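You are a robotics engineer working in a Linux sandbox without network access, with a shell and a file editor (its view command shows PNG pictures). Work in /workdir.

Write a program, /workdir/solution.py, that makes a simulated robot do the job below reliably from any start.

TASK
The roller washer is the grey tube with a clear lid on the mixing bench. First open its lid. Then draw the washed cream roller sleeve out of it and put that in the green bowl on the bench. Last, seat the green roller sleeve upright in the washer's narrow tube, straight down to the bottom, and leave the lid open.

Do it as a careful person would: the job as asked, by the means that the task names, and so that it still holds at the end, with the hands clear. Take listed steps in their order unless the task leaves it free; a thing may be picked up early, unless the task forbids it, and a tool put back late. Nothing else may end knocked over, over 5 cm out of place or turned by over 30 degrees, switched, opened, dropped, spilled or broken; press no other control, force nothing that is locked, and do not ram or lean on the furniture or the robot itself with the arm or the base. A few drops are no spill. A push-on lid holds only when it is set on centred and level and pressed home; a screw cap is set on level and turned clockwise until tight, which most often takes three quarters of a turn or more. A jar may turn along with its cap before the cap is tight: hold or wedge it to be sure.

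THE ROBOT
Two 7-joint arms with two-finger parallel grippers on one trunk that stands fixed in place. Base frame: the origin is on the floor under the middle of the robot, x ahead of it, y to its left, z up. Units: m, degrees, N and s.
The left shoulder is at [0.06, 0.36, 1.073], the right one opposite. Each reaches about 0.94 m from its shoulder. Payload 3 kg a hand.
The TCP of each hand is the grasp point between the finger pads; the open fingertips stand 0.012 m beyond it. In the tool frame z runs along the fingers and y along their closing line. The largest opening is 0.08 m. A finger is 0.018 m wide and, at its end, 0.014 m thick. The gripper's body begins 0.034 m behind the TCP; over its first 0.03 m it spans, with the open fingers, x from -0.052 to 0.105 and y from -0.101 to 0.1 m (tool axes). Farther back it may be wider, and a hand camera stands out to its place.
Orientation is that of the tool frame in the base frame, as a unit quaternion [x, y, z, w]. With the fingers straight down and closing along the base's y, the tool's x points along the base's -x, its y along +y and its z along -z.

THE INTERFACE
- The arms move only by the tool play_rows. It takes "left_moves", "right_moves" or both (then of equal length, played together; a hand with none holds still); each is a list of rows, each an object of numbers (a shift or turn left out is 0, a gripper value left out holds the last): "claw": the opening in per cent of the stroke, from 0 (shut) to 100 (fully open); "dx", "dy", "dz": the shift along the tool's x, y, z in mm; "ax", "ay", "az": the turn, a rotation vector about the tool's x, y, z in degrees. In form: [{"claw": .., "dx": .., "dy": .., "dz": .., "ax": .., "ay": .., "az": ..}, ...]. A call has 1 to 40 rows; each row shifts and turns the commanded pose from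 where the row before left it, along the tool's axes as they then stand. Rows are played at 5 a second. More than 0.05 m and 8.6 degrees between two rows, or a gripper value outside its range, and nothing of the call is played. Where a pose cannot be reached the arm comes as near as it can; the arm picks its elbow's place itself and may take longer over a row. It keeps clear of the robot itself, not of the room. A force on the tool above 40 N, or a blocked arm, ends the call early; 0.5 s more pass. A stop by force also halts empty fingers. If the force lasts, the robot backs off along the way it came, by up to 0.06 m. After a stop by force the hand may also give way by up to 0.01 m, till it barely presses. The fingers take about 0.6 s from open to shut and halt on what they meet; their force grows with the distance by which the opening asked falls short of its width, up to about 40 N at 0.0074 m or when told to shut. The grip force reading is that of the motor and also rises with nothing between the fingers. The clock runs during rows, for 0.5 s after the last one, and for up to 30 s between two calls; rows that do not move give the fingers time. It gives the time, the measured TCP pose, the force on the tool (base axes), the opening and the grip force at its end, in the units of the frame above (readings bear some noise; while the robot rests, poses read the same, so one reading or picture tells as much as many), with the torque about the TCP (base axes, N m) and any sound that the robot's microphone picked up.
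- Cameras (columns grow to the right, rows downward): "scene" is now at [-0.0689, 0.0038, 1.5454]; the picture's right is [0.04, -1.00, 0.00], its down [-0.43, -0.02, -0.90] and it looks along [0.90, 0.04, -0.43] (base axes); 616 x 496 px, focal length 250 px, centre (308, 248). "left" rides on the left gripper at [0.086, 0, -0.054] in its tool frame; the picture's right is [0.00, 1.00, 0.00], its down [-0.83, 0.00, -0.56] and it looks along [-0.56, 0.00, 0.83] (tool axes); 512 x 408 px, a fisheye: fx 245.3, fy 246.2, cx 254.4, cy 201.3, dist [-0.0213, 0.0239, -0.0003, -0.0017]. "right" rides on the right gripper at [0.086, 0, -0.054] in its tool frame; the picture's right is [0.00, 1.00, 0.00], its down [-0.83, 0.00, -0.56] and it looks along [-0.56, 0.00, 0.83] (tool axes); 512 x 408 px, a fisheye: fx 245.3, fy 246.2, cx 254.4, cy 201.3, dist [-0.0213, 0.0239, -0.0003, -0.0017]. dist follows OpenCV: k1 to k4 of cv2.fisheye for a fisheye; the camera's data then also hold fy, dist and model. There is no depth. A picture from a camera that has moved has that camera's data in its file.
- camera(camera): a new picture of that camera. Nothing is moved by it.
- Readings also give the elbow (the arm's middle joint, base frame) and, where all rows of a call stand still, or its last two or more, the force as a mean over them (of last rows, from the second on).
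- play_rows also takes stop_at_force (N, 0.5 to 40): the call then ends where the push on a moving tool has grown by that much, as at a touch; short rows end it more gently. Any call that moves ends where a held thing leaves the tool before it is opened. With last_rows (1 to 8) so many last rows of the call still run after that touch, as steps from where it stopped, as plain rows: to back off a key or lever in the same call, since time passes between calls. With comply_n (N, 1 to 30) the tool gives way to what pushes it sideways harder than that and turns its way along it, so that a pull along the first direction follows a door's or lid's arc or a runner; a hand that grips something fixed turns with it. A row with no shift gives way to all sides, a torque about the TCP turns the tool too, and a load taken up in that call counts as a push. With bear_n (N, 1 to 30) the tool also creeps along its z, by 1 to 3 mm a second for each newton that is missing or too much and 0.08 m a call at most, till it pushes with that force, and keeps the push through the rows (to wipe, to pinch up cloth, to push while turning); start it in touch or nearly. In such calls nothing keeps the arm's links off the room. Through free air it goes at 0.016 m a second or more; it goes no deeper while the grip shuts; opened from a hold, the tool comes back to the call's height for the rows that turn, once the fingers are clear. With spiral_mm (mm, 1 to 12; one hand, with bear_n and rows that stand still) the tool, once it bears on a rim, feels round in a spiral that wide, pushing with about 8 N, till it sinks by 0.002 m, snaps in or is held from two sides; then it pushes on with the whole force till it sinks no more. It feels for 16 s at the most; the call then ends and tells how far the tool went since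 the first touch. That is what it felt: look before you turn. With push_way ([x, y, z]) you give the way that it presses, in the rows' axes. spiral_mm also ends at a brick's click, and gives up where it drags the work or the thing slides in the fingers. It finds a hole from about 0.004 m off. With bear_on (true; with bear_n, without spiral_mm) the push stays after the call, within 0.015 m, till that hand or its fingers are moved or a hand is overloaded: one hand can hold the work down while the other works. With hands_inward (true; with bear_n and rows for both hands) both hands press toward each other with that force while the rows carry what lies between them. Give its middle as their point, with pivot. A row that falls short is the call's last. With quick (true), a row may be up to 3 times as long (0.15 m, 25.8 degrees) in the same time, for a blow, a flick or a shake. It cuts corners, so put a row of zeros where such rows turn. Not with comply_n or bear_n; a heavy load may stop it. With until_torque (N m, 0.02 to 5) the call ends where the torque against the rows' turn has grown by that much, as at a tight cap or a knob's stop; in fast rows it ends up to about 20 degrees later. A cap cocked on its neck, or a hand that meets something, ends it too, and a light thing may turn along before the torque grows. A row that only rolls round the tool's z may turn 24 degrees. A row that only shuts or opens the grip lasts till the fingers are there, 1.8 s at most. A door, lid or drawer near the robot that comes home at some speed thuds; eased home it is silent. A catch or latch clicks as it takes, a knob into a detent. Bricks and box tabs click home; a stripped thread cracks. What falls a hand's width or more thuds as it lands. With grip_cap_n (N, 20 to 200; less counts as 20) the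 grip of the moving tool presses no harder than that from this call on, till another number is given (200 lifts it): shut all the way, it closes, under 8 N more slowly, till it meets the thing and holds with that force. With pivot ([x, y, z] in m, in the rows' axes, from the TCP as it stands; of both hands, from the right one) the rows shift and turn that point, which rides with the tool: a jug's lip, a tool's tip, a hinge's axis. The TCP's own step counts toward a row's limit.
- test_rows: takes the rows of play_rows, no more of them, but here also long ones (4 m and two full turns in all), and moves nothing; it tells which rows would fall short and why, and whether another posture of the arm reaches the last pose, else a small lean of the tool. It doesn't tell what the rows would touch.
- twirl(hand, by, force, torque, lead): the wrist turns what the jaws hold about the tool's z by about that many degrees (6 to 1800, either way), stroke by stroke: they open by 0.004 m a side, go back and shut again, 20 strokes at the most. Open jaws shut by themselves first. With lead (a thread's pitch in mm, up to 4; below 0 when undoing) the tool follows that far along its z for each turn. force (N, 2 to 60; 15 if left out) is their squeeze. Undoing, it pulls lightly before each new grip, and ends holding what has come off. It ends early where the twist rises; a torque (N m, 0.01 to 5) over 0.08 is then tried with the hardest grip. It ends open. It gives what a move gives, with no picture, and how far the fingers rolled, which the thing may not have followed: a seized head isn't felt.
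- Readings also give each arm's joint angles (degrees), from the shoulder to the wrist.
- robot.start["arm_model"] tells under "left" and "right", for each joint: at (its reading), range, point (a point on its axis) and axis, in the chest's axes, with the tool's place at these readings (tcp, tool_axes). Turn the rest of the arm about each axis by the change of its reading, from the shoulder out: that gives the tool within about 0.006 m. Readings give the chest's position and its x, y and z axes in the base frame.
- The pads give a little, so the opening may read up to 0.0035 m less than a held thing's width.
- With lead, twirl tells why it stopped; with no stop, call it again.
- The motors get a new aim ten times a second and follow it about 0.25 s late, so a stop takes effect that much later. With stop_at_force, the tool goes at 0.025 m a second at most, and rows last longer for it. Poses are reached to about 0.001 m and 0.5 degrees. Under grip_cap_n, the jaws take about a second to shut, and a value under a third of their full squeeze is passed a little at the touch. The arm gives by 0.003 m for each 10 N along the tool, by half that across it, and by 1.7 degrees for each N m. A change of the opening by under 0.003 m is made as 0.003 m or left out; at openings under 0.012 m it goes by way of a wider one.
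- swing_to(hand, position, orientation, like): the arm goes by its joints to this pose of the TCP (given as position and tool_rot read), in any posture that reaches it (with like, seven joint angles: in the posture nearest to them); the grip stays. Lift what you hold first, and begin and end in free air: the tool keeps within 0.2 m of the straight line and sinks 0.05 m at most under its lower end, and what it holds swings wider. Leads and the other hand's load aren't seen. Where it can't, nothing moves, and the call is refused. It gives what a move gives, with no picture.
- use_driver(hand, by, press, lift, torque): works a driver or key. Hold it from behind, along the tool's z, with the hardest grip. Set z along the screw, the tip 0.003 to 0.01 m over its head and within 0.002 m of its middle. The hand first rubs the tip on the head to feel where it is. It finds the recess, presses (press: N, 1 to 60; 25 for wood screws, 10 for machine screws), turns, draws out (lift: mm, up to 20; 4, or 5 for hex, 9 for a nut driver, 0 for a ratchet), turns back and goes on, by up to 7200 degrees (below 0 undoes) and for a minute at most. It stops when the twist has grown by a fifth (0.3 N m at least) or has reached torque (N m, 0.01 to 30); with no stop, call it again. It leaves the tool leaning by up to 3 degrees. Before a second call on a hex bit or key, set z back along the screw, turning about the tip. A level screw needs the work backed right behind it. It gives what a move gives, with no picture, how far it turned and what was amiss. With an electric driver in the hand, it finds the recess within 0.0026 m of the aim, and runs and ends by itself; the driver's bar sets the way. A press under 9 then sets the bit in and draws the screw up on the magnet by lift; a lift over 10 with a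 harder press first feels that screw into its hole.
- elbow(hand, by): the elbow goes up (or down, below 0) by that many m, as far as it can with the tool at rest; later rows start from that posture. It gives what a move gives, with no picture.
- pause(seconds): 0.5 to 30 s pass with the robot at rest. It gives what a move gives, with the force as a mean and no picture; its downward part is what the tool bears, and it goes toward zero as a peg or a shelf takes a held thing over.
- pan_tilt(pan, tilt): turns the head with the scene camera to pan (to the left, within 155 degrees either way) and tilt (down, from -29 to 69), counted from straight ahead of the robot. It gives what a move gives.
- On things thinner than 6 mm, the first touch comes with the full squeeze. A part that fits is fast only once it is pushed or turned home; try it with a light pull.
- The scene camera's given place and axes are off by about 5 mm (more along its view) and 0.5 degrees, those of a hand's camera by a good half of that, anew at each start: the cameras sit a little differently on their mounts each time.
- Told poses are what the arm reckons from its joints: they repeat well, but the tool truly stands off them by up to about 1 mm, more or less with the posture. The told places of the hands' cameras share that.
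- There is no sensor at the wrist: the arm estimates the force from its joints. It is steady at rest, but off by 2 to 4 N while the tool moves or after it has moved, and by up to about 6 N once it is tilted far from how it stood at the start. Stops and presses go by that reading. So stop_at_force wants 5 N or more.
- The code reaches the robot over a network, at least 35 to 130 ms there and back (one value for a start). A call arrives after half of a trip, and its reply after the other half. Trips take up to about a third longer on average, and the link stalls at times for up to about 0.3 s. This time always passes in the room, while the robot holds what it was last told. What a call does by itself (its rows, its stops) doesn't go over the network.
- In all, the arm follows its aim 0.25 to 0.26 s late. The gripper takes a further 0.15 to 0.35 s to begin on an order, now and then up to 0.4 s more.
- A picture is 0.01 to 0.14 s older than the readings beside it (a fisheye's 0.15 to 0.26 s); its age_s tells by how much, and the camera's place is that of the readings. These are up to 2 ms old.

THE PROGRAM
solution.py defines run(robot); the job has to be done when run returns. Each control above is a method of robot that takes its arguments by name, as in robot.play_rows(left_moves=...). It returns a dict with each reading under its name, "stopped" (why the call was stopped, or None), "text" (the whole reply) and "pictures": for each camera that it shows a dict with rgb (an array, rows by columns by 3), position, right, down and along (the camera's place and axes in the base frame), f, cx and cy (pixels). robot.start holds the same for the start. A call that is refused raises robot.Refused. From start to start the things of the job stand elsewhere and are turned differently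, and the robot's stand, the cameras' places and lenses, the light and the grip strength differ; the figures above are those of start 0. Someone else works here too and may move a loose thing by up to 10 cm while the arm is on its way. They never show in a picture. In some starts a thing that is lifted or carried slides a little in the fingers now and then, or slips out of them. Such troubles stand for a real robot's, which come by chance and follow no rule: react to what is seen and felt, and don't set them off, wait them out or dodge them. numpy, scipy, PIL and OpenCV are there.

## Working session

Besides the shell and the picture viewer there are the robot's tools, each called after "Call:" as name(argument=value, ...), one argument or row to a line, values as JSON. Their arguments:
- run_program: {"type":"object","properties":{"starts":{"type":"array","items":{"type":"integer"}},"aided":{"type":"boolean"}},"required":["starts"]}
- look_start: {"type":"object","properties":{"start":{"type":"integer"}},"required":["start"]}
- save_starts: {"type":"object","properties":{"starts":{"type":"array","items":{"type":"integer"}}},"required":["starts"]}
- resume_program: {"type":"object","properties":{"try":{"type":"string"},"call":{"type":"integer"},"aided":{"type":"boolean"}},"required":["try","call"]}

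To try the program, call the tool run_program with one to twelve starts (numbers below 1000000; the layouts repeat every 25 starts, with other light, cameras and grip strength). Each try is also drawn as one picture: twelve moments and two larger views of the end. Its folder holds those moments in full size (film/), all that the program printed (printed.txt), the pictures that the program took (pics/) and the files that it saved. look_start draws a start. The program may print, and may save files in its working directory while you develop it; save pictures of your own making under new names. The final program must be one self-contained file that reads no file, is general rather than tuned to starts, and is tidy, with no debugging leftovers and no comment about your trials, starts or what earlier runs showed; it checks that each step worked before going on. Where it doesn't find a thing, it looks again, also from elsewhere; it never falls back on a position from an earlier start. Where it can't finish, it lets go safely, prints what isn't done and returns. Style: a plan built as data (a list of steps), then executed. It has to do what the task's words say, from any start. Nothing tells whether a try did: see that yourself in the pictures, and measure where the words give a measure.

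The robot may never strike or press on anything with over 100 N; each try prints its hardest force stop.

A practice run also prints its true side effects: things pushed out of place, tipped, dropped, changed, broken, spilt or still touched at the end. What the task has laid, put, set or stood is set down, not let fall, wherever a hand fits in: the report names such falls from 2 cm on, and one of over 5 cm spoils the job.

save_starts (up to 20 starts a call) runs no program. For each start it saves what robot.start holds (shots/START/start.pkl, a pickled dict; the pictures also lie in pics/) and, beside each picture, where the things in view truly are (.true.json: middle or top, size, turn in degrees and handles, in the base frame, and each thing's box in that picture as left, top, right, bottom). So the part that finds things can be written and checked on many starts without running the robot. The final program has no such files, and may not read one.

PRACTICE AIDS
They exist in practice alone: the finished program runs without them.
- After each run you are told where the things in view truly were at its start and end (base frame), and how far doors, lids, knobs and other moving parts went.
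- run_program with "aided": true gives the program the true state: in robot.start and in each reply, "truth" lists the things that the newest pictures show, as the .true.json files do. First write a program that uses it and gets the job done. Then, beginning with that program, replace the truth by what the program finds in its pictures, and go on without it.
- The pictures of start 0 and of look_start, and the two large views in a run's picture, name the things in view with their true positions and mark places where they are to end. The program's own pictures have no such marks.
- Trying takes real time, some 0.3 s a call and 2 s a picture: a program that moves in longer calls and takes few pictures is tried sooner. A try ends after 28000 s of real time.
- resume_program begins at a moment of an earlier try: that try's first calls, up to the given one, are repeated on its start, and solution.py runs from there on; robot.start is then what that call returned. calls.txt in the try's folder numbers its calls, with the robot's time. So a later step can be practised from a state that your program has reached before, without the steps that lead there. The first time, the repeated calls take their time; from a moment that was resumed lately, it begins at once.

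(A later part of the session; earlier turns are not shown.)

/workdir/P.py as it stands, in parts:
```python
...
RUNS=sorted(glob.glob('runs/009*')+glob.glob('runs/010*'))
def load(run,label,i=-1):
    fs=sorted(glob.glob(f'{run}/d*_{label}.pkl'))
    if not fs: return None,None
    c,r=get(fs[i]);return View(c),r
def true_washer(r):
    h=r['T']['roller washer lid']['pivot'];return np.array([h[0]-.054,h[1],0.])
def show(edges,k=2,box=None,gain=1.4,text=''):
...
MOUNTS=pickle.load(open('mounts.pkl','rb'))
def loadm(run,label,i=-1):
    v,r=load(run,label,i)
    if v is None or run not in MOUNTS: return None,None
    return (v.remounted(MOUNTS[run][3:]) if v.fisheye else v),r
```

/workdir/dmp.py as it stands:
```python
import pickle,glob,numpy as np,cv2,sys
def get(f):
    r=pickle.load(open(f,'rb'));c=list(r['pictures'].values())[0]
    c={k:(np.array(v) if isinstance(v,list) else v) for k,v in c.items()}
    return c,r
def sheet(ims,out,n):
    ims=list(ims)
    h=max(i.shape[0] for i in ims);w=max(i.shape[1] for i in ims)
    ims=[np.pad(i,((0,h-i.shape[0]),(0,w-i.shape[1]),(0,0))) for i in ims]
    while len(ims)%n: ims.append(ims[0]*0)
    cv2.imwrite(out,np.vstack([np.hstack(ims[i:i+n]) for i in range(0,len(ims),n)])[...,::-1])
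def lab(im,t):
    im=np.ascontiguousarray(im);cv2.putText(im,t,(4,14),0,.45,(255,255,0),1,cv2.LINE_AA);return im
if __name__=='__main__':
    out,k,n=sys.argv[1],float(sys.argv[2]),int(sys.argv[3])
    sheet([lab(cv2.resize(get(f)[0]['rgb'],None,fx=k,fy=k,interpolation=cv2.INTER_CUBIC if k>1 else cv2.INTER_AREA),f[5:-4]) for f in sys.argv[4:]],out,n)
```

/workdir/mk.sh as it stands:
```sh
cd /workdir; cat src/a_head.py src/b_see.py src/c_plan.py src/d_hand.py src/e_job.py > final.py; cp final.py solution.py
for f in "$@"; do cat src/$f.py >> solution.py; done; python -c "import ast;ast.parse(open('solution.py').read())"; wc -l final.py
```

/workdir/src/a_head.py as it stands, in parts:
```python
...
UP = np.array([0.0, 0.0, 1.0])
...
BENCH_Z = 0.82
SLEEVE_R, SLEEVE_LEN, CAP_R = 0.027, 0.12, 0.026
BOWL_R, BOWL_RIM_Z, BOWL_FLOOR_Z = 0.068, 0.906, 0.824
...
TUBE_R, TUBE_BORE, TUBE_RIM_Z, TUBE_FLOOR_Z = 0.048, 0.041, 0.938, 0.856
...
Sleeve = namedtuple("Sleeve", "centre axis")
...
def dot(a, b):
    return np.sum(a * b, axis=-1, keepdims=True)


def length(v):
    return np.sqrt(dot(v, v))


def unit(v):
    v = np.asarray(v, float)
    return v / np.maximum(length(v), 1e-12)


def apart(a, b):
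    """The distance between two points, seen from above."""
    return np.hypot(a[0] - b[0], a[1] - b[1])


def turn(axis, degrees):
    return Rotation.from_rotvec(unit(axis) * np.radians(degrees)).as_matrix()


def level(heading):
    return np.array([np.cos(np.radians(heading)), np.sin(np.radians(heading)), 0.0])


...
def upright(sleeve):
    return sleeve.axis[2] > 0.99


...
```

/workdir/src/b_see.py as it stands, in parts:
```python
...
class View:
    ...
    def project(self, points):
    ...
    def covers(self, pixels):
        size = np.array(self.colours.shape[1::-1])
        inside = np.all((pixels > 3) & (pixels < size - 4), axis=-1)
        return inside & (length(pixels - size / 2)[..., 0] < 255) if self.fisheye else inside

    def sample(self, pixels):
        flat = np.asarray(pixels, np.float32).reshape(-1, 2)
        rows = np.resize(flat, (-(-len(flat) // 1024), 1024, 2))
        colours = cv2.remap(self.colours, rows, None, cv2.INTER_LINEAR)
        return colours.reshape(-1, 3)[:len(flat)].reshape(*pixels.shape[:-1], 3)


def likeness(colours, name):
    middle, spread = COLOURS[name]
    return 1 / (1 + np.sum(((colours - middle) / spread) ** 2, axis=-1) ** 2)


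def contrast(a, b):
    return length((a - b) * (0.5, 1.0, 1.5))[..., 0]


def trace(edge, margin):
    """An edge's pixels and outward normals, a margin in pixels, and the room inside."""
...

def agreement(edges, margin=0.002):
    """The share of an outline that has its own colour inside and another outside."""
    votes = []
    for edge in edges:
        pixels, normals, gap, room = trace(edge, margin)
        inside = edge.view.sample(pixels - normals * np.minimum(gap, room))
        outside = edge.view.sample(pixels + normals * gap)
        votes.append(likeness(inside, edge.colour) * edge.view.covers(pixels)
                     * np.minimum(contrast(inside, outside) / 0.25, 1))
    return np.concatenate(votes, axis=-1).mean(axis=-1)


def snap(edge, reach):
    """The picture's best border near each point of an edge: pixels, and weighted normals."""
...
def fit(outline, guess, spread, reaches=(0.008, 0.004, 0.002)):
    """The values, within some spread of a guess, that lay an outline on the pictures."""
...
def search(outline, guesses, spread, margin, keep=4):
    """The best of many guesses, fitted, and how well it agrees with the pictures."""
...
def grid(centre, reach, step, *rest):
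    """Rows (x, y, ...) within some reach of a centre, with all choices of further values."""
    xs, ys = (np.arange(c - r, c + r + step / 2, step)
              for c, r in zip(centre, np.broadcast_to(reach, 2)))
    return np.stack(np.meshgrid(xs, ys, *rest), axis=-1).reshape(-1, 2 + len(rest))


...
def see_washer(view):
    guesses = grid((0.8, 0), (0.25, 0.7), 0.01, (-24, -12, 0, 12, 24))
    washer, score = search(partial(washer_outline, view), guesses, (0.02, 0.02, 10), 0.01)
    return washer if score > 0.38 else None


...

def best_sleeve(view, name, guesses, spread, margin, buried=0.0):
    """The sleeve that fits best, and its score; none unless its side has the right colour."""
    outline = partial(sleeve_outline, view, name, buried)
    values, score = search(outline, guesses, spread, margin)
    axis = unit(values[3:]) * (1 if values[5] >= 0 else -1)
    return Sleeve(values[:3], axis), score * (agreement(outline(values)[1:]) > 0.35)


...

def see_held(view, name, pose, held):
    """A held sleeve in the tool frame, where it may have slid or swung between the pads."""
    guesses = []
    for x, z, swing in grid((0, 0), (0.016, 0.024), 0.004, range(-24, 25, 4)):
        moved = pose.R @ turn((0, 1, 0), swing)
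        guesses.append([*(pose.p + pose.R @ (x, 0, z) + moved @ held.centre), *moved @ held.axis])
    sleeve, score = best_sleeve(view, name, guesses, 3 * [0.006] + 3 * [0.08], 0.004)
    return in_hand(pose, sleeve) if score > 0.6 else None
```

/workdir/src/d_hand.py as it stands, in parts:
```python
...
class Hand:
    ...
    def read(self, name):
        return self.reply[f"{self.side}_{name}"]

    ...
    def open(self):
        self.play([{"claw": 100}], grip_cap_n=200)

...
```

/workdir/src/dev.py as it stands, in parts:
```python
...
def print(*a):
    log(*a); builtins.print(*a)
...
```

```bash
cd /workdir && cat src/e_job.py src/dev.py; cat P.py q1.py
```

```text
# ------------------------------------------------------------------- the job

Load = namedtuple("Load", "name held taken_at")


class Job:
    def __init__(self, robot):
        self.robot = robot
        self.hands = {side: Hand(robot, side) for side in ("left", "right")}
        self.hand = self.bench = self.planner = self.load = None

    # Getting about, and looking.

    def travel(self, pose, slack=0.008):
        """Go to a pose, over the things, with whatever the hand carries."""
        _, route = self.planner.route(self.hand.pose, pose, *(self.load or ())[:2])
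        self.hand.move(*route, step=0.02 if self.load else 0.03, slack=slack)

    def park(self):
        """Take both hands well clear of the bench, out of the head's view of it."""
        for hand in self.hands.values():
            place = np.array([0.42, -0.42 * hand.inward, 1.27])
            if hand is self.hand and self.planner:
                self.travel(self.lookout(-0.16, 0), slack=0.06)
                hand.move(Pose(place, tool_axes(10, -20 * hand.inward)), slack=0.06)
            else:
                hand.move(Pose(place, hand.pose.R), step=0.04, slack=0.06)

    def lookout(self, x, y, tilt=20):
        place = self.bench.point(x, y, 1.14)
        return Pose(place, tool_axes(tilt, self.planner.bearing(place) - 12 * self.hand.inward))

    def head_views(self):
        self.park()
        for pan, tilt in ((0, 40), (-25, 32), (25, 32)):
            self.robot.pan_tilt(pan=pan, tilt=tilt)
            yield View(self.robot.camera(camera="scene")["pictures"]["scene"])

    def views(self, at_hand):
        """Pictures to search one by one: those at hand, then new ones from elsewhere."""
        yield from at_hand
        for place in ((-0.04, 0, 40), (-0.16, 0), (-0.16, 0.2), (-0.18, -0.16), (-0.04, 0.1, 30)):
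            self.travel(self.lookout(*place), slack=0.06)
            yield self.hand.look()
        yield from self.head_views()

    @staticmethod
    def first_seen(what, see, views):
        for view in views:
            found = see(view)
            if found is not None:
                return found
        raise Trouble(f"the {what} is nowhere to be seen")

    def find_lid(self, *at_hand):
        see = partial(see_lid, washer=self.bench.washer)
        self.bench.lid = self.first_seen("lid's handle", see, self.views(at_hand))
        return self.bench.lid

    def find_bowl(self, *at_hand):
        see = partial(see_bowl, washer=self.bench.washer)
        self.bench.bowl = self.first_seen("bowl", see, self.views(at_hand))

    def find_sleeve(self, name, *at_hand):
        see = partial(see_sleeve, name=name, washer=self.bench.washer, bowl=self.bench.bowl)
        self.bench.sleeves[name] = self.first_seen(f"{name} sleeve", see, self.views(at_hand))
        return self.bench.sleeves[name]

    def notice_bowl(self, view):
        """Keep up with a bowl that was moved, where a picture happens to show it."""
        place = see_bowl(view, self.bench.washer)
        if place is not None:
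            self.bench.bowl = place

    # The steps.  Each tells whether its result was seen to hold.

    def survey(self):
        self.planner = None
        rough = self.first_seen("washer", see_washer, self.head_views())
        hand = self.hand = self.hands["left" if rough[1] > 0.02 else "right"]
        hand.mount, yaw = np.zeros(6), rough[2]
        behind, above, close = on_washer(rough, [(-0.15, 0, 1.13), (-0.1, 0, 1.14), (-0.09, 0, 1.055)])
        hand.move(Pose(behind, hand.pose.R), step=0.04, slack=0.06)
        hand.swing(Pose(behind, tool_axes(-8, yaw + 180)), roll=0)
        views = [hand.look()]
        hand.swing(Pose(above, tool_axes(20, yaw)), roll=-165)
        views.append(hand.look())
        hand.move(Pose(close, tool_axes(20, yaw)))
        views.append(hand.look())
        measured = measure_washer(views, rough)
        if measured is None:
            return False
        self.bench, hand.mount = Bench(measured[0]), measured[1]
        self.planner = Planner(hand.side, self.bench)
        views = [views[i].remounted(hand.mount) for i in (1, 0)]
        self.find_bowl(*views)
        self.find_sleeve("green", *views)
        return True

    def open_lid(self):
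        for _ in range(8):
            angle = self.find_lid(self.hand.look())
            if angle >= LID_OPEN_ENOUGH:
                return True
            if angle < LID_PULLED - 6:
                self.pull_lid(angle)
            else:
                self.push_lid(angle)
        return False

    def pull_lid(self, angle):
        """Pinch the handle and raise it by a stroke short enough for it to turn in the pads."""
        hand, washer = self.hand, self.bench.washer
        points = on_lid(washer, HANDLE_GRIP, np.linspace(angle, min(angle + 25, LID_PULLED), 7))
        _, arc = cheapest([[Pose(p, tool_axes(tilt, washer[2])) for p in points[:, 0]]
                           for tilt in range(20, 50, 4)], self.planner.strain)
        if np.linalg.norm(hand.pose.p - arc[0].p) > 0.02:
            self.travel(shifted(arc[0], -0.055 * arc[0].R[:, 2]))
        hand.move(arc[0], step=0.015)
        hand.shut(20)
        if hand.holds():
            hand.feel(*arc[1:])
        hand.open()

    def push_lid(self, angle):
        """Ease the raised lid over with the fingertips on its rim."""
        hand, washer = self.hand, self.bench.washer
        hand.move(shifted(hand.pose, 0.02 * UP - 0.065 * level(washer[2])))
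        spot = RIM_PUSH * (1, -hand.inward, 1)
        points = on_lid(washer, spot, np.linspace(angle - 8, LID_OPEN, 10))[:, 0]
        heading = self.planner.bearing(points[4]) - 5 * hand.inward
        _, arc = cheapest([[Pose(p - R @ (0.009, 0, 0.012), R) for p in points]
                           for R in (tool_axes(tilt, heading) for tilt in range(32, 54, 4))],
                          self.planner.strain)
        hand.move(shifted(arc[0], 0.03 * UP - 0.02 * level(heading)))
        hand.shut()
        hand.move(arc[0], step=0.015)
        hand.feel(*arc[1:], touch=12)
        hand.move(shifted(hand.pose, 0.05 * (UP - level(heading))))
        hand.open()

    def transfer(self, name):
        if name not in self.bench.sleeves:
            self.find_sleeve(name, self.hand.look())
        if not self.bench.at_goal(name):
            self.take(name)
            self.deliver(name)
            self.find_sleeve(name, self.hand.look())
        return self.bench.at_goal(name)

    def take(self, name):
        """Grip a sleeve by its end, following it if it is not where it was."""
        hand = self.hand

        def moved_by():
            before, view = self.bench.sleeves[name], hand.look()
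            self.notice_bowl(view)
            now = self.find_sleeve(name, view)
            turned = np.linalg.norm(np.cross(now.axis, before.axis))
            return now.centre - before.centre + UP * (turned > 0.12)

        for _ in range(6):
            grip = self.planner.plan_grip(name)
            over = shifted(grip, 0.06 * UP)
            self.travel(over)
            error = moved_by()
            if np.linalg.norm(error) > 0.016 or np.linalg.norm(hand.pose.p - over.p) > 0.01:
                continue
            grip, over = shifted(grip, error), shifted(over, error)
            hand.move(over)
            if not hand.feel(grip, touch=8):
                held = in_hand(grip, self.bench.sleeves[name])
                hand.shut()
                if hand.holds():
                    self.load = Load(name, held, grip)
                    return
                hand.open()
            hand.move(over)
        raise Trouble(f"the {name} sleeve could not be gripped")

    def check_load(self):
        """Make sure that the sleeve is still held, and see how it sits in the fingers."""
        hand, load = self.hand, self.load
        if not hand.holds():
            raise Slipped("the fingers lost their hold")
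        view = hand.look()
        self.load = load._replace(held=see_held(view, load.name, hand.pose, load.held) or load.held)
        return view

    def deliver(self, name):
        """Carry the held sleeve to its goal and set it down on the floor there."""
        hand, planner = self.hand, self.planner
        from_tube = apart(self.bench.sleeves.pop(name).centre, self.bench.washer) < TUBE_R
        clear = TUBE_RIM_Z + 0.018 if from_tube else BOWL_RIM_Z + 0.018
        hand.move(lifted(hand.pose, sleeve_skin(self.load.held), clear), step=0.015)
        self.notice_bowl(self.check_load())
        for attempt in range(6):
            _, way = planner.plan_descent(name, self.load.held)
            self.travel(planner.descent(name, self.load.held, way)[0])
            view = self.check_load()
            if name == "cream":
                self.find_bowl(view)
            over, down = planner.descent(name, self.load.held, way)
            if np.linalg.norm(over.p - hand.pose.p) > 0.012:
                continue
            hand.move(over, step=0.01)
            hand.feel(down, shifted(down, -0.008 * UP), touch=6 + attempt)
            if not hand.holds():
                raise Slipped("the fingers lost their hold")
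            if hand.pose.p[2] < down.p[2] + 0.006:
                hand.open()
                self.load = None
                hand.move(over)
                return
            hand.move(over, step=0.015)
        raise Trouble(f"the {name} sleeve does not go down to the floor")

    def withdraw(self):
        """Look the finished work over, and take the hands clear."""
        lid = self.find_lid()
        self.park()
        return lid >= LID_OPEN_ENOUGH

    def let_go(self):
        """Set down what is still held where it was taken, open the fingers and rise."""
        hand = self.hand
        if hand is None:
            return
        hand.rest()
        if self.load and hand.read("width") > 0.03 and hand.read("grasp_force") > 8:
            with suppress(Trouble):
                self.travel(shifted(self.load.taken_at, 0.1 * UP))
            with suppress(Trouble):
                hand.feel(Pose(at_height(hand.pose.p, BENCH_Z + 0.02), hand.pose.R), touch=6)
        self.load = None
        hand.open()
        hand.feel(lifted(hand.pose, HAND_SKIN, 1.02), step=0.02)
        hand.rest(1.5)


Step = namedtuple("Step", "task act attempts")

PLAN = [
    Step("find the washer, the bowl and the green sleeve", Job.survey, 3),
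    Step("open the washer's lid", Job.open_lid, 3),
    Step("put the cream sleeve in the bowl", partial(Job.transfer, name="cream"), 6),
    Step("seat the green sleeve in the tube", partial(Job.transfer, name="green"), 6),
    Step("leave the lid open, with the hands clear", Job.withdraw, 2),
]


def carry_out(step, job):
    """Try a step until it is seen to have worked, letting go safely after any trouble."""
    for _ in range(step.attempts):
        try:
            if step.act(job):
                return True
        except (Trouble, job.robot.Refused) as trouble:
            print(f"Trouble while trying to {step.task}: {trouble}.")
            with suppress(Trouble, job.robot.Refused):
                job.let_go()
    return False


def run(robot):
    job = Job(robot)
    for index, step in enumerate(PLAN):
        if not carry_out(step, job):
            with suppress(Trouble, robot.Refused):
                job.park()
            print("Not done: " + "; ".join(left.task for left in PLAN[index:]) + ".")
            return
    print("Done: the cream sleeve is in the bowl, the green one in the tube, the lid open.")


# ======== development wrapper
import pickle, sys, builtins
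np.set_printoptions(precision=4, suppress=True, linewidth=200)
def log(*a):
    with open('log.txt', 'a') as f: builtins.print(*a, file=f)
def print(*a):
    log(*a); builtins.print(*a)
class Spy:
    def __init__(s, r):
        s.r, s.start, s.Refused, s.n, s.last, s.calls = r, r.start, r.Refused, 0, None, 0
    def __getattr__(s, name):
        def call(**k):
            r = getattr(s.r, name)(**k); s.calls += 1
            st = []; f = sys._getframe(1)
            while f: st.append(f.f_code.co_name); f = f.f_back
            who = '/'.join(n for n in st[:7][::-1] if n not in ('play', 'feel', 'run', 'carry_out', '_run', '<module>', 'look', 'first_seen'))[-34:]
            if name == 'camera':
                s.n += 1
                d = dict(r); d['reading'] = s.last; d['who'] = who
                if JOB.hand: d['mount'] = JOB.hand.mount; d['side'] = JOB.hand.side
                if JOB.bench: d['washer'] = JOB.bench.washer; d['bowl'] = JOB.bench.bowl
                pickle.dump(d, open(f'd{s.n:02d}_{k["camera"]}.pkl', 'wb'))
                log(f'#{s.calls} pic d{s.n:02d} {who}', *[f"[{t['name'][-6:]} {t['centre']} {t.get('tilt', t.get('now'))}]" for t in r.get('truth') or [] if t['name'][-3:] in ('eve', 'owl', 'lid')])
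            else:
                s.last = {a: b for a, b in r.items() if a != 'pictures'}
                side = k.get('hand') or ('left' if 'left_moves' in k else 'right' if 'right_moves' in k else JOB.hand.side if JOB.hand else 'right')
                log(f'#{s.calls} {who}', len(k.get(side + '_moves', ())), *[f'{a[:4]}={b}' for a, b in k.items() if a in ('stop_at_force',)], 't', r['time_s'], r[side + '_position'], 'F', r[side + '_ft_force'], 'w', r[side + '_width'], r[side + '_grasp_force'], 'J', [round(j) for j in r[side + '_joint angles']], r['stopped'] or '')
            return r
        return call
def traced(name, show):
    inner = globals()[name]
    def f(*a, **k):
        r = inner(*a, **k); log('   ', name, show(r, a)); return r
    globals()[name] = f
traced('search', lambda r, a: (r[0], round(r[1], 2)))
traced('measure_washer', lambda r, a: r)
traced('see_sleeve', lambda r, a: r)
traced('see_held', lambda r, a: (r and (1000 * (ends(r)[0] - ends(a[3])[0])).round(1)))
def traced_method(name, show):
    inner = getattr(Planner, name)
    def f(*a, **k):
        r = inner(*a, **k)
        if sys._getframe(1).f_code.co_name != 'cost': log('   ', name, show(r))
        return r
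    setattr(Planner, name, f)
traced_method('route', lambda r: round(r[0] - 10 * sum(q.p[2] for q in r[1]), 1))
traced_method('plan_descent', lambda r: (round(r[0], 1), round(r[1][0]), r[1][1:]))
traced_method('plan_grip', lambda r: (r.p, r.R[:, 2], r.R[:, 0]))
_init = Job.__init__
def init(s, robot):
    global JOB
    JOB = s; _init(s, robot)
Job.__init__ = init
_run = run
def run(robot):
    _run(Spy(robot))
import glob,time,pickle,numpy as np,cv2
from dmp import get,sheet,lab
exec(''.join(open(f'/workdir/src/{n}.py').read() for n in('a_head','b_see','c_plan','d_hand','e_job')))
np.set_printoptions(precision=1,suppress=True,linewidth=170)
RUNS=sorted(glob.glob('runs/009*')+glob.glob('runs/010*'))
def load(run,label,i=-1):
    fs=sorted(glob.glob(f'{run}/d*_{label}.pkl'))
    if not fs: return None,None
    c,r=get(fs[i]);return View(c),r
def true_washer(r):
    h=r['T']['roller washer lid']['pivot'];return np.array([h[0]-.054,h[1],0.])
def show(edges,k=2,box=None,gain=1.4,text=''):
    v=edges[0].view;rgb=v.lens['rgb']
    if box is None:
        px=np.vstack([e.view.project(e.points) for e in edges]);c=(px.min(0)+px.max(0))/2;h=max(np.ptp(px,axis=0).max()*.65,25)
        box=(c[0]-h,c[1]-h,c[0]+h,c[1]+h);k=k*200/(2*h)
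    M=np.array([[k,0,-box[0]*k],[0,k,-box[1]*k]])
    im=cv2.warpAffine(rgb,M,(int(round((box[2]-box[0])*k)),int(round((box[3]-box[1])*k))),flags=cv2.INTER_CUBIC)
    im=np.clip(im*float(gain),0,255).astype(np.uint8)
    for e in edges:
        for p in (e.view.project(e.points)-box[:2])*k:
            cv2.circle(im,tuple(np.round(p*8).astype(int).tolist()),10,(255,0,255),-1,cv2.LINE_AA,3)
    return lab(im,text)
MOUNTS=pickle.load(open('mounts.pkl','rb'))
def loadm(run,label,i=-1):
    v,r=load(run,label,i)
    if v is None or run not in MOUNTS: return None,None
    return (v.remounted(MOUNTS[run][3:]) if v.fisheye else v),r
import P
from P import *
# washer / bowl / sleeve detection incl. false-positive margins on the old dumps
S=[];inner=P.search
def spy(*a,**k):
    r=inner(*a,**k);S.append(r[1]);return r
P.search=spy
rows=[]
for run in RUNS:
    v,r=load(run,'scene');W=true_washer(r);S.clear();w=see_washer(v);s=S[0]
    G=grid((0.8,0),(0.25,0.7),0.01,(-24,-12,0,12,24));G=G[np.hypot(*(G[:,:2]-W[:2]).T)>.1]
    q,s2=inner(partial(washer_outline,v),G,(.02,.02,10),.01)
    rows.append([*((w-W)*(1000,1000,1)),100*s,100*s2])
a=np.array(rows);print('washer',a.min(0),a.max(0))
for name,labels in(('green',('scene','w1','w2','greenhigh','greenover','greendone','final2')),('cream',('lidopen','creamhigh','creamover','creamdone','final2','finalscene','creamslip2','creamslip3'))):
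  for label in labels:
    rows=[];t=time.time();miss=[]
    for run in RUNS:
        v,r=loadm(run,label)
        if v is None or run[-2:]=='29': continue
        C=np.array(r['T'][name]['centre']);S.clear()
        s=see_sleeve(v,name,MOUNTS[run][:3],np.array(r['T']['plaster bowl']['centre'][:2]))
        if s is None or not upright(s): miss.append((run[-2:],np.round(S,2).tolist(),s is None));continue
        rows.append([*(s.centre-C)*1000,100*max(S[:3]),len(S)])
    a=np.array(rows or [[0]*5]);print(name,label,len(a),'min',a.min(0),'max',a.max(0),'%.1fs'%((time.time()-t)/21),miss,flush=True)
```

```bash
cd /workdir && cat > q2.py <<'E'
import P
from P import *
ims=[]
for run in RUNS[:2]:
  for name,label in (('cream','lidopen'),('cream','creamhigh'),('cream','creamover'),('cream','creamdone'),('green','greendone'),('green','final2')):
    v,r=loadm(run,label)
    if v is None: continue
    C=np.array(r['T'][name]['centre'])
    b=0.05 if label=='creamdone' else TUBE_RIM_Z-TUBE_FLOOR_Z
    vals=np.array([*C,0,0,1.]);o=partial(sleeve_outline,v,name,b)
    vals=fit(o,vals,(0.01, 0.01, 0.002, 0.004, 0.004, 0.004))
    e=o(vals)
    ims.append(show(e,k=1.6,text=label+' '+' '.join('%.2f'%agreement([x]) for x in e)))
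sheet(ims,'v/q2.png',4) if sheet.__code__.co_argcount>2 else None
E
cat dmp.py; python q2.py
```

```text
import pickle,glob,numpy as np,cv2,sys
def get(f):
    r=pickle.load(open(f,'rb'));c=list(r['pictures'].values())[0]
    c={k:(np.array(v) if isinstance(v,list) else v) for k,v in c.items()}
    return c,r
def sheet(ims,out,n):
    ims=list(ims)
    h=max(i.shape[0] for i in ims);w=max(i.shape[1] for i in ims)
    ims=[np.pad(i,((0,h-i.shape[0]),(0,w-i.shape[1]),(0,0))) for i in ims]
    while len(ims)%n: ims.append(ims[0]*0)
    cv2.imwrite(out,np.vstack([np.hstack(ims[i:i+n]) for i in range(0,len(ims),n)])[...,::-1])
def lab(im,t):
    im=np.ascontiguousarray(im);cv2.putText(im,t,(4,14),0,.45,(255,255,0),1,cv2.LINE_AA);return im
if __name__=='__main__':
    out,k,n=sys.argv[1],float(sys.argv[2]),int(sys.argv[3])
    sheet([lab(cv2.resize(get(f)[0]['rgb'],None,fx=k,fy=k,interpolation=cv2.INTER_CUBIC if k>1 else cv2.INTER_AREA),f[5:-4]) for f in sys.argv[4:]],out,n)
```

View /workdir/v/q2.png

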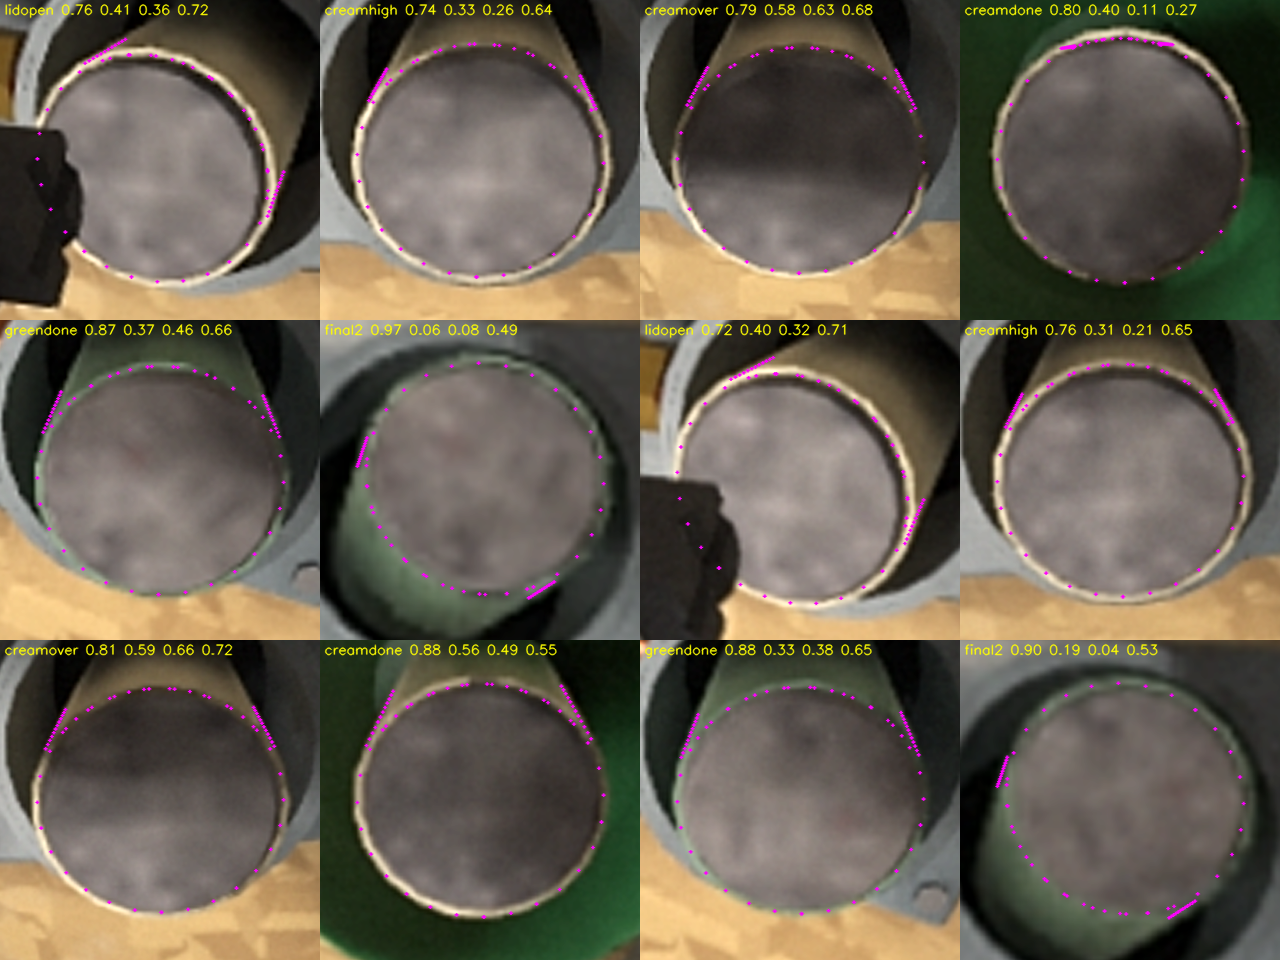

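```bash
cd /workdir && python - <<'E'
s=open('src/b_see.py').read()
s=s.replace('''    votes = []
    for edge in edges:
        pixels, normals, gap, room = trace(edge, margin)
''','''    votes, weights = [], []
    for edge in edges:
        pixels, normals, gap, room = trace(edge, margin)
''').replace('''                     * np.minimum(contrast(inside, outside) / 0.25, 1))
    return np.concatenate(votes, axis=-1).mean(axis=-1)
''','''                     * np.minimum(contrast(inside, outside) / 0.25, 1))
        weights.append(np.minimum(length(np.gradient(pixels, axis=-2))[..., 0], WMAX) + 1e-6)
    return np.average(np.concatenate(votes, axis=-1), axis=-1,
                      weights=np.concatenate(weights, axis=-1))
''').replace('def agreement(','WMAX = 1e9\ndef agreement(')
a=s.index('def best_sleeve');b=s.index('def see_held')
s=s[:a]+'''def side_colour(view, name, buried, values):
    """How well the side that a sleeve shows to the camera has its colour."""
    centre, axis = values[..., None, :3], unit(values[..., None, 3:])
    front = unit(view.eye - centre - dot(view.eye - centre, axis) * axis)
    heights = np.linspace(buried, SLEEVE_LEN, 6)[1:-1, None] - SLEEVE_LEN / 2
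    pixels = view.project(centre + SLEEVE_R * front + heights * axis)
    return np.mean(likeness(view.sample(pixels), name) * view.covers(pixels), axis=-1)


def best_sleeve(view, name, guesses, spread, margin, buried=0.0):
    """The sleeve that fits best, and its score: none unless its side has the right colour."""
    colour = partial(side_colour, view, name, buried)
    guesses = guesses[np.argsort(-colour(guesses))[:6000]]
    values, score = search(partial(sleeve_outline, view, name, buried), guesses, spread, margin)
    axis = unit(values[3:]) * (1 if values[5] >= 0 else -1)
    DBG.append((score, colour(values)))
    return Sleeve(values[:3], axis), score * (colour(values) > 0.4)
DBG = []

def see_sleeve(view, name, washer, bowl):
    """A sleeve that stands in the tube, in the bowl or on the bench, or else one that fell."""
    def standing(centre, reach, floor):
        return grid(centre, reach, 0.005, [floor + SLEEVE_LEN / 2], [0], [0], [1])

    free = standing(washer, (0.3, 0.55), BENCH_Z)
    free = free[(apart(free.T, washer) > 0.095) & (apart(free.T, bowl) > BOWL_R)]
    homes = [(standing(washer, 0.015, TUBE_FLOOR_Z), TUBE_RIM_Z - TUBE_FLOOR_Z),
             (standing(bowl, 0.02, BOWL_FLOOR_Z), 0.05), (free, 0.0)]
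    spread = (0.01, 0.01, 0.002, 0.004, 0.004, 0.004)
    sleeve, score = max((best_sleeve(view, name, guesses, spread, 0.005, buried)
                         for guesses, buried in homes), key=lambda found: found[1])
    if score > 0.55:
        return Sleeve(sleeve.centre, UP)
    fallen = []
    for (lean, z), heading in product(((90, 0.847), (90, 0.89), (70, 0.866), (35, 0.885)),
                                      range(0, 360, 15)):
        axis = turn(level(heading), lean) @ UP
        fallen.append(grid(washer, (0.3, 0.55), 0.012, [z], *axis[:, None]))
    sleeve, score = best_sleeve(view, name, np.vstack(fallen), 3 * [0.015] + 3 * [0.2], 0.01)
    return sleeve if score > 0.5 else None


'''+s[b:]
s=s.replace('''    sleeve, score = best_sleeve(view, name, guesses, 3 * [0.006] + 3 * [0.08], 0.004)''','''    sleeve, score = best_sleeve(view, name, np.array(guesses), 3 * [0.006] + 3 * [0.08], 0.004)''')
open('src/b_see.py','w').write(s)
E
cat > q3.py <<'E'
import P,sys
from P import *
S=[];inner=P.search
def spy(*a,**k):
    r=inner(*a,**k);S.append(r[1]);return r
P.search=spy
if sys.argv[1]=='green':
  rows=[]
  for run in RUNS:
    v,r=load(run,'scene');W=true_washer(r);S.clear();w=see_washer(v);s=S[0]
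    G=grid((0.8,0),(0.25,0.7),0.01,(-24,-12,0,12,24));G=G[np.hypot(*(G[:,:2]-W[:2]).T)>.1]
    q,s2=inner(partial(washer_outline,v),G,(.02,.02,10),.01)
    rows.append([*((w-W)*(1000,1000,1)),100*s,100*s2])
  a=np.array(rows);print('washer',a.min(0),a.max(0))
name=sys.argv[1]
labels=dict(green=('scene','w1','w2','greenhigh','greenover','greendone','final2','creamdone'),cream=('lidopen','creamhigh','creamover','creamdone','final2','finalscene','creamslip2','creamslip3','greenover'))[name]
for label in labels:
    rows=[];t=time.time();miss=[]
    for run in RUNS:
        v,r=loadm(run,label)
        if v is None or run[-2:]=='29': continue
        C=np.array(r['T'][name]['centre']);DBG.clear();B=np.array(r['T']['plaster bowl']['centre'][:2])
        s=see_sleeve(v,name,MOUNTS[run][:3],B)
        k=0 if apart(C,MOUNTS[run])<.05 else 1 if apart(C,B)<.05 else 2
        if s is None or not upright(s) or np.linalg.norm(s.centre-C)>.03: miss.append((run[-2:],'none' if s is None else 'WRONG',' '.join('%d/%d'%(100*a,100*b) for a,b in DBG)));continue
        rows.append([*(s.centre-C)*1000,100*DBG[k][0],100*DBG[k][1],100*max([a*(b>.3) for i,(a,b) in enumerate(DBG) if i!=k])])
    a=np.array(rows or [[0]*5]);print(name,label,len(a),'min',a.min(0),'max',a.max(0),'%.1fs'%((time.time()-t)/21),miss,flush=True)
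E
export OMP_NUM_THREADS=1 OPENBLAS_NUM_THREADS=1; (python q3.py green > /tmp/g.txt &  python q3.py cream > /tmp/c.txt; wait); cat /tmp/g.txt /tmp/c.txt
```

```text
washer [-5.8 -7.9  0.3 42.1 26.1] [29.4 26.7 15.9 67.3 41. ]
green scene 21 min [-10.7 -10.9  -0.1  74.5  78.2   0. ] max [12.4 17.7  0.9 88.9 95.8  0. ] 1.2s []
green w1 21 min [-2.3 -2.4 -0.7 58.1 49.8  0. ] max [ 2.1  2.3  0.6 82.7 99.5  0. ] 1.7s []
green w2 19 min [-1.  -2.7 -0.4 58.4 58.3  0. ] max [ 3.1  2.5  0.8 83.8 99.3  0. ] 2.1s [('31', 'none', '16/3 6/0 69/28 60/4'), ('42', 'none', '13/3 4/0 54/78 50/16')]
green greenhigh 21 min [-1.4 -2.5  0.1 73.7 43.7  0. ] max [ 2.7  2.3  1.8 85.1 94.  61.3] 2.0s []
green greenover 20 min [-0.4 -1.9 -1.  76.7 81.2  0. ] max [ 2.9  2.   1.3 89.9 99.2  6.5] 1.7s [('49', 'none', '0/0 20/3 82/34 67/6')]
green greendone 21 min [-0.6 -1.6 -0.2 64.8 78.3  0. ] max [ 3.2  2.7  1.4 79.7 95.2 60.1] 1.8s []
green final2 21 min [-1.7 -2.3  0.5 69.3 63.6  0. ] max [ 2.7  3.   0.9 80.2 94.3 47.7] 1.9s []
green creamdone 10 min [-1.3 -5.4 -0.3 58.7 56.3  0. ] max [ 2.6  1.9  0.8 82.2 98.6 60.1] 2.5s [('25', 'none', '13/5 71/7 18/1 49/0'), ('26', 'none', '26/4 62/22 19/2 67/0'), ('32', 'WRONG', '17/3 61/40 50/96'), ('36', 'none', '14/4 57/17 14/2 68/0'), ('38', 'none', '1/3 63/32 40/90 30/82'), ('39', 'none', '17/4 62/17 26/6 64/0'), ('31', 'none', '0/0 61/11 22/1 41/1'), ('42', 'none', '23/3 61/27 50/78 36/40'), ('43', 'none', '23/4 61/21 20/50 50/24'), ('45', 'none', '16/4 66/7 19/2 56/0'), ('49', 'none', '20/4 61/35 70/20 71/0')]
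cream lidopen 19 min [-0.8 -2.3 -0.1 62.8 92.1  0. ] max [ 3.1  1.6  1.4 75.1 99.4  0. ] 2.6s [('30', 'WRONG', '54/90 16/0 26/11 50/46'), ('43', 'none', '46/94 4/0 26/12 37/70')]
cream creamhigh 21 min [-0.7 -2.1  0.  58.2 79.2  0. ] max [ 2.8  4.   2.5 79.3 97.7 33.1] 2.1s []
cream creamover 21 min [-0.  -2.4 -0.4 61.3 82.1  0. ] max [ 3.2  2.6  1.8 84.6 98.7 27.5] 2.4s []
cream creamdone 1 min [ 0.7  0.2 -0.5 75.6 54.1  0. ] max [ 0.7  0.2 -0.5 75.6 54.1  0. ] 4.3s [('25', 'none', '13/0 71/25 25/44 54/31'), ('26', 'none', '26/0 77/4 27/43 32/19'), ('27', 'none', '5/0 77/25 19/38 25/67'), ('28', 'none', '5/0 82/16 22/9 33/51'), ('30', 'none', '5/0 74/11 29/24 41/57'), ('32', 'none', '17/0 80/9 22/34 33/59'), ('34', 'none', '17/0 75/4 21/43 28/61'), ('36', 'none', '13/0 75/15 21/34 34/25'), ('37', 'none', '18/0 76/12 24/16 45/73'), ('38', 'none', '1/0 74/15 21/27 33/78'), ('39', 'none', '17/0 83/26 20/13 35/33'), ('31', 'none', '0/1 73/35 24/17 22/57'), ('40', 'none', '9/0 79/21 24/25 32/51'), ('42', 'none', '22/0 76/12 24/94 29/15'), ('43', 'none', '23/0 79/27 20/26 30/26'), ('44', 'none', '13/0 78/13 26/5 25/59'), ('46', 'none', '8/0 80/22 33/40 45/82'), ('47', 'none', '23/0 82/19 24/6 45/54'), ('48', 'none', '11/0 77/11 23/14 39/26'), ('49', 'none', '20/1 81/13 22/10 33/59')]
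cream final2 3 min [ 0.  -2.6  0.6 69.6 42.3  0. ] max [ 1.4 -0.7  0.8 73.2 86.1  0. ] 3.4s [('27', 'none', '63/0 73/23 29/21 34/33'), ('28', 'none', '64/0 61/21 31/23 42/75'), ('30', 'none', '63/0 59/19 31/21 43/18'), ('32', 'none', '61/0 64/30 30/21 42/42'), ('34', 'none', '59/1 65/24 32/22 42/76'), ('36', 'none', '63/0 61/31 30/26 41/79'), ('37', 'none', '62/0 60/28 32/21 44/27'), ('38', 'none', '62/0 52/15 32/18 45/76'), ('39', 'none', '63/0 67/31 30/25 39/70'), ('40', 'none', '65/1 63/12 30/24 42/77'), ('42', 'none', '61/0 64/29 30/23 38/60'), ('43', 'none', '62/0 65/37 29/25 44/31'), ('44', 'none', '64/0 60/23 31/20 41/64'), ('45', 'none', '63/0 62/30 31/24 41/73'), ('46', 'none', '62/0 66/19 30/13 41/69'), ('47', 'none', '64/0 60/21 29/9 38/74'), ('48', 'none', '64/0 70/28 31/25 40/66'), ('49', 'none', '65/0 73/27 30/23 50/12')]
cream finalscene 20 min [-14.3  -7.6   0.   68.5  83.3   0. ] max [17.1 14.4  1.1 81.2 98.5 45.7] 1.3s [('38', 'none', '52/0 53/83 41/25 44/38')]
cream creamslip2 3 min [-0.2 -2.3 -0.1 75.7 92.4  0. ] max [ 2.4  0.6  2.3 87.4 96.7  0. ] 0.3s []
cream creamslip3 1 min [0 0 0 0 0] max [0 0 0 0 0] 0.5s [('28', 'none', '50/62 11/0 20/22 41/74'), ('37', 'none', '54/50 2/0 29/23 39/43'), ('38', 'none', '54/69 18/0 28/31 47/83')]
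cream greenover 2 min [-0.9 -0.6  2.  69.8 77.5  0. ] max [-0.7  1.7  2.4 70.4 86.9  0. ] 3.1s [('25', 'none', '0/0 0/0 45/3 36/13'), ('26', 'none', '2/0 0/0 50/2 42/48'), ('27', 'none', '2/0 0/0 44/2 36/45'), ('28', 'none', '0/0 0/0 55/3 41/30'), ('30', 'none', '0/0 0/0 54/3 33/43'), ('32', 'none', '3/0 1/0 49/3 33/33'), ('34', 'none', '2/0 39/5 49/1 45/30'), ('36', 'WRONG', '0/0 0/0 49/1 51/62'), ('37', 'none', '0/0 4/0 53/2 39/84'), ('38', 'none', '1/0 0/0 56/2 55/15'), ('39', 'none', '0/0 0/0 50/3 34/0'), ('31', 'none', '6/0 0/0 53/1 40/34'), ('40', 'none', '2/0 0/0 50/1 34/9'), ('42', 'none', '0/0 29/31 49/3 43/0'), ('43', 'none', '0/0 0/0 49/4 28/53'), ('44', 'WRONG', '0/0 76/5 52/2 51/47'), ('45', 'WRONG', '2/0 0/0 48/1 51/58'), ('46', 'none', '3/0 40/7 53/1 47/18'), ('48', 'none', '0/0 78/4 51/2 50/1')]
```

```bash
cd /workdir && cat > q2.py <<'E'
import P
from P import *
ims=[]
for k,name,label in (('32','cream','creamdone'),('26','cream','creamdone'),('49','cream','creamdone'),('38','cream','final2'),('40','cream','final2'),('46','cream','final2'),('43','cream','lidopen'),('28','cream','creamslip3'),('31','green','w2'),('49','green','greenover'),('42','green','w2'),('30','cream','lidopen')):
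    run=[r for r in RUNS if r.endswith(k)][0]
    v,r=loadm(run,label)
    C=np.array(r['T'][name]['centre'])
    b=0.05 if C[2]<0.89 and name=='cream' else 0 if name=='green' else TUBE_RIM_Z-TUBE_FLOOR_Z
    vals=np.array([*C,0,0,1.]);o=partial(sleeve_outline,v,name,b)
    e=o(vals)
    px=v.project(C+.03*UP);h=v.lens['f']*.07/np.linalg.norm(C+.03*UP-v.eye)
    ims.append(show(e,k=160/h,box=(px[0]-h,px[1]-h,px[0]+h,px[1]+h),text=k+label+' '+' '.join('%.2f'%agreement([x]) for x in e)))
sheet(ims,'v/q2.png',4)
E
python q2.py
```

```text
(no output)
```

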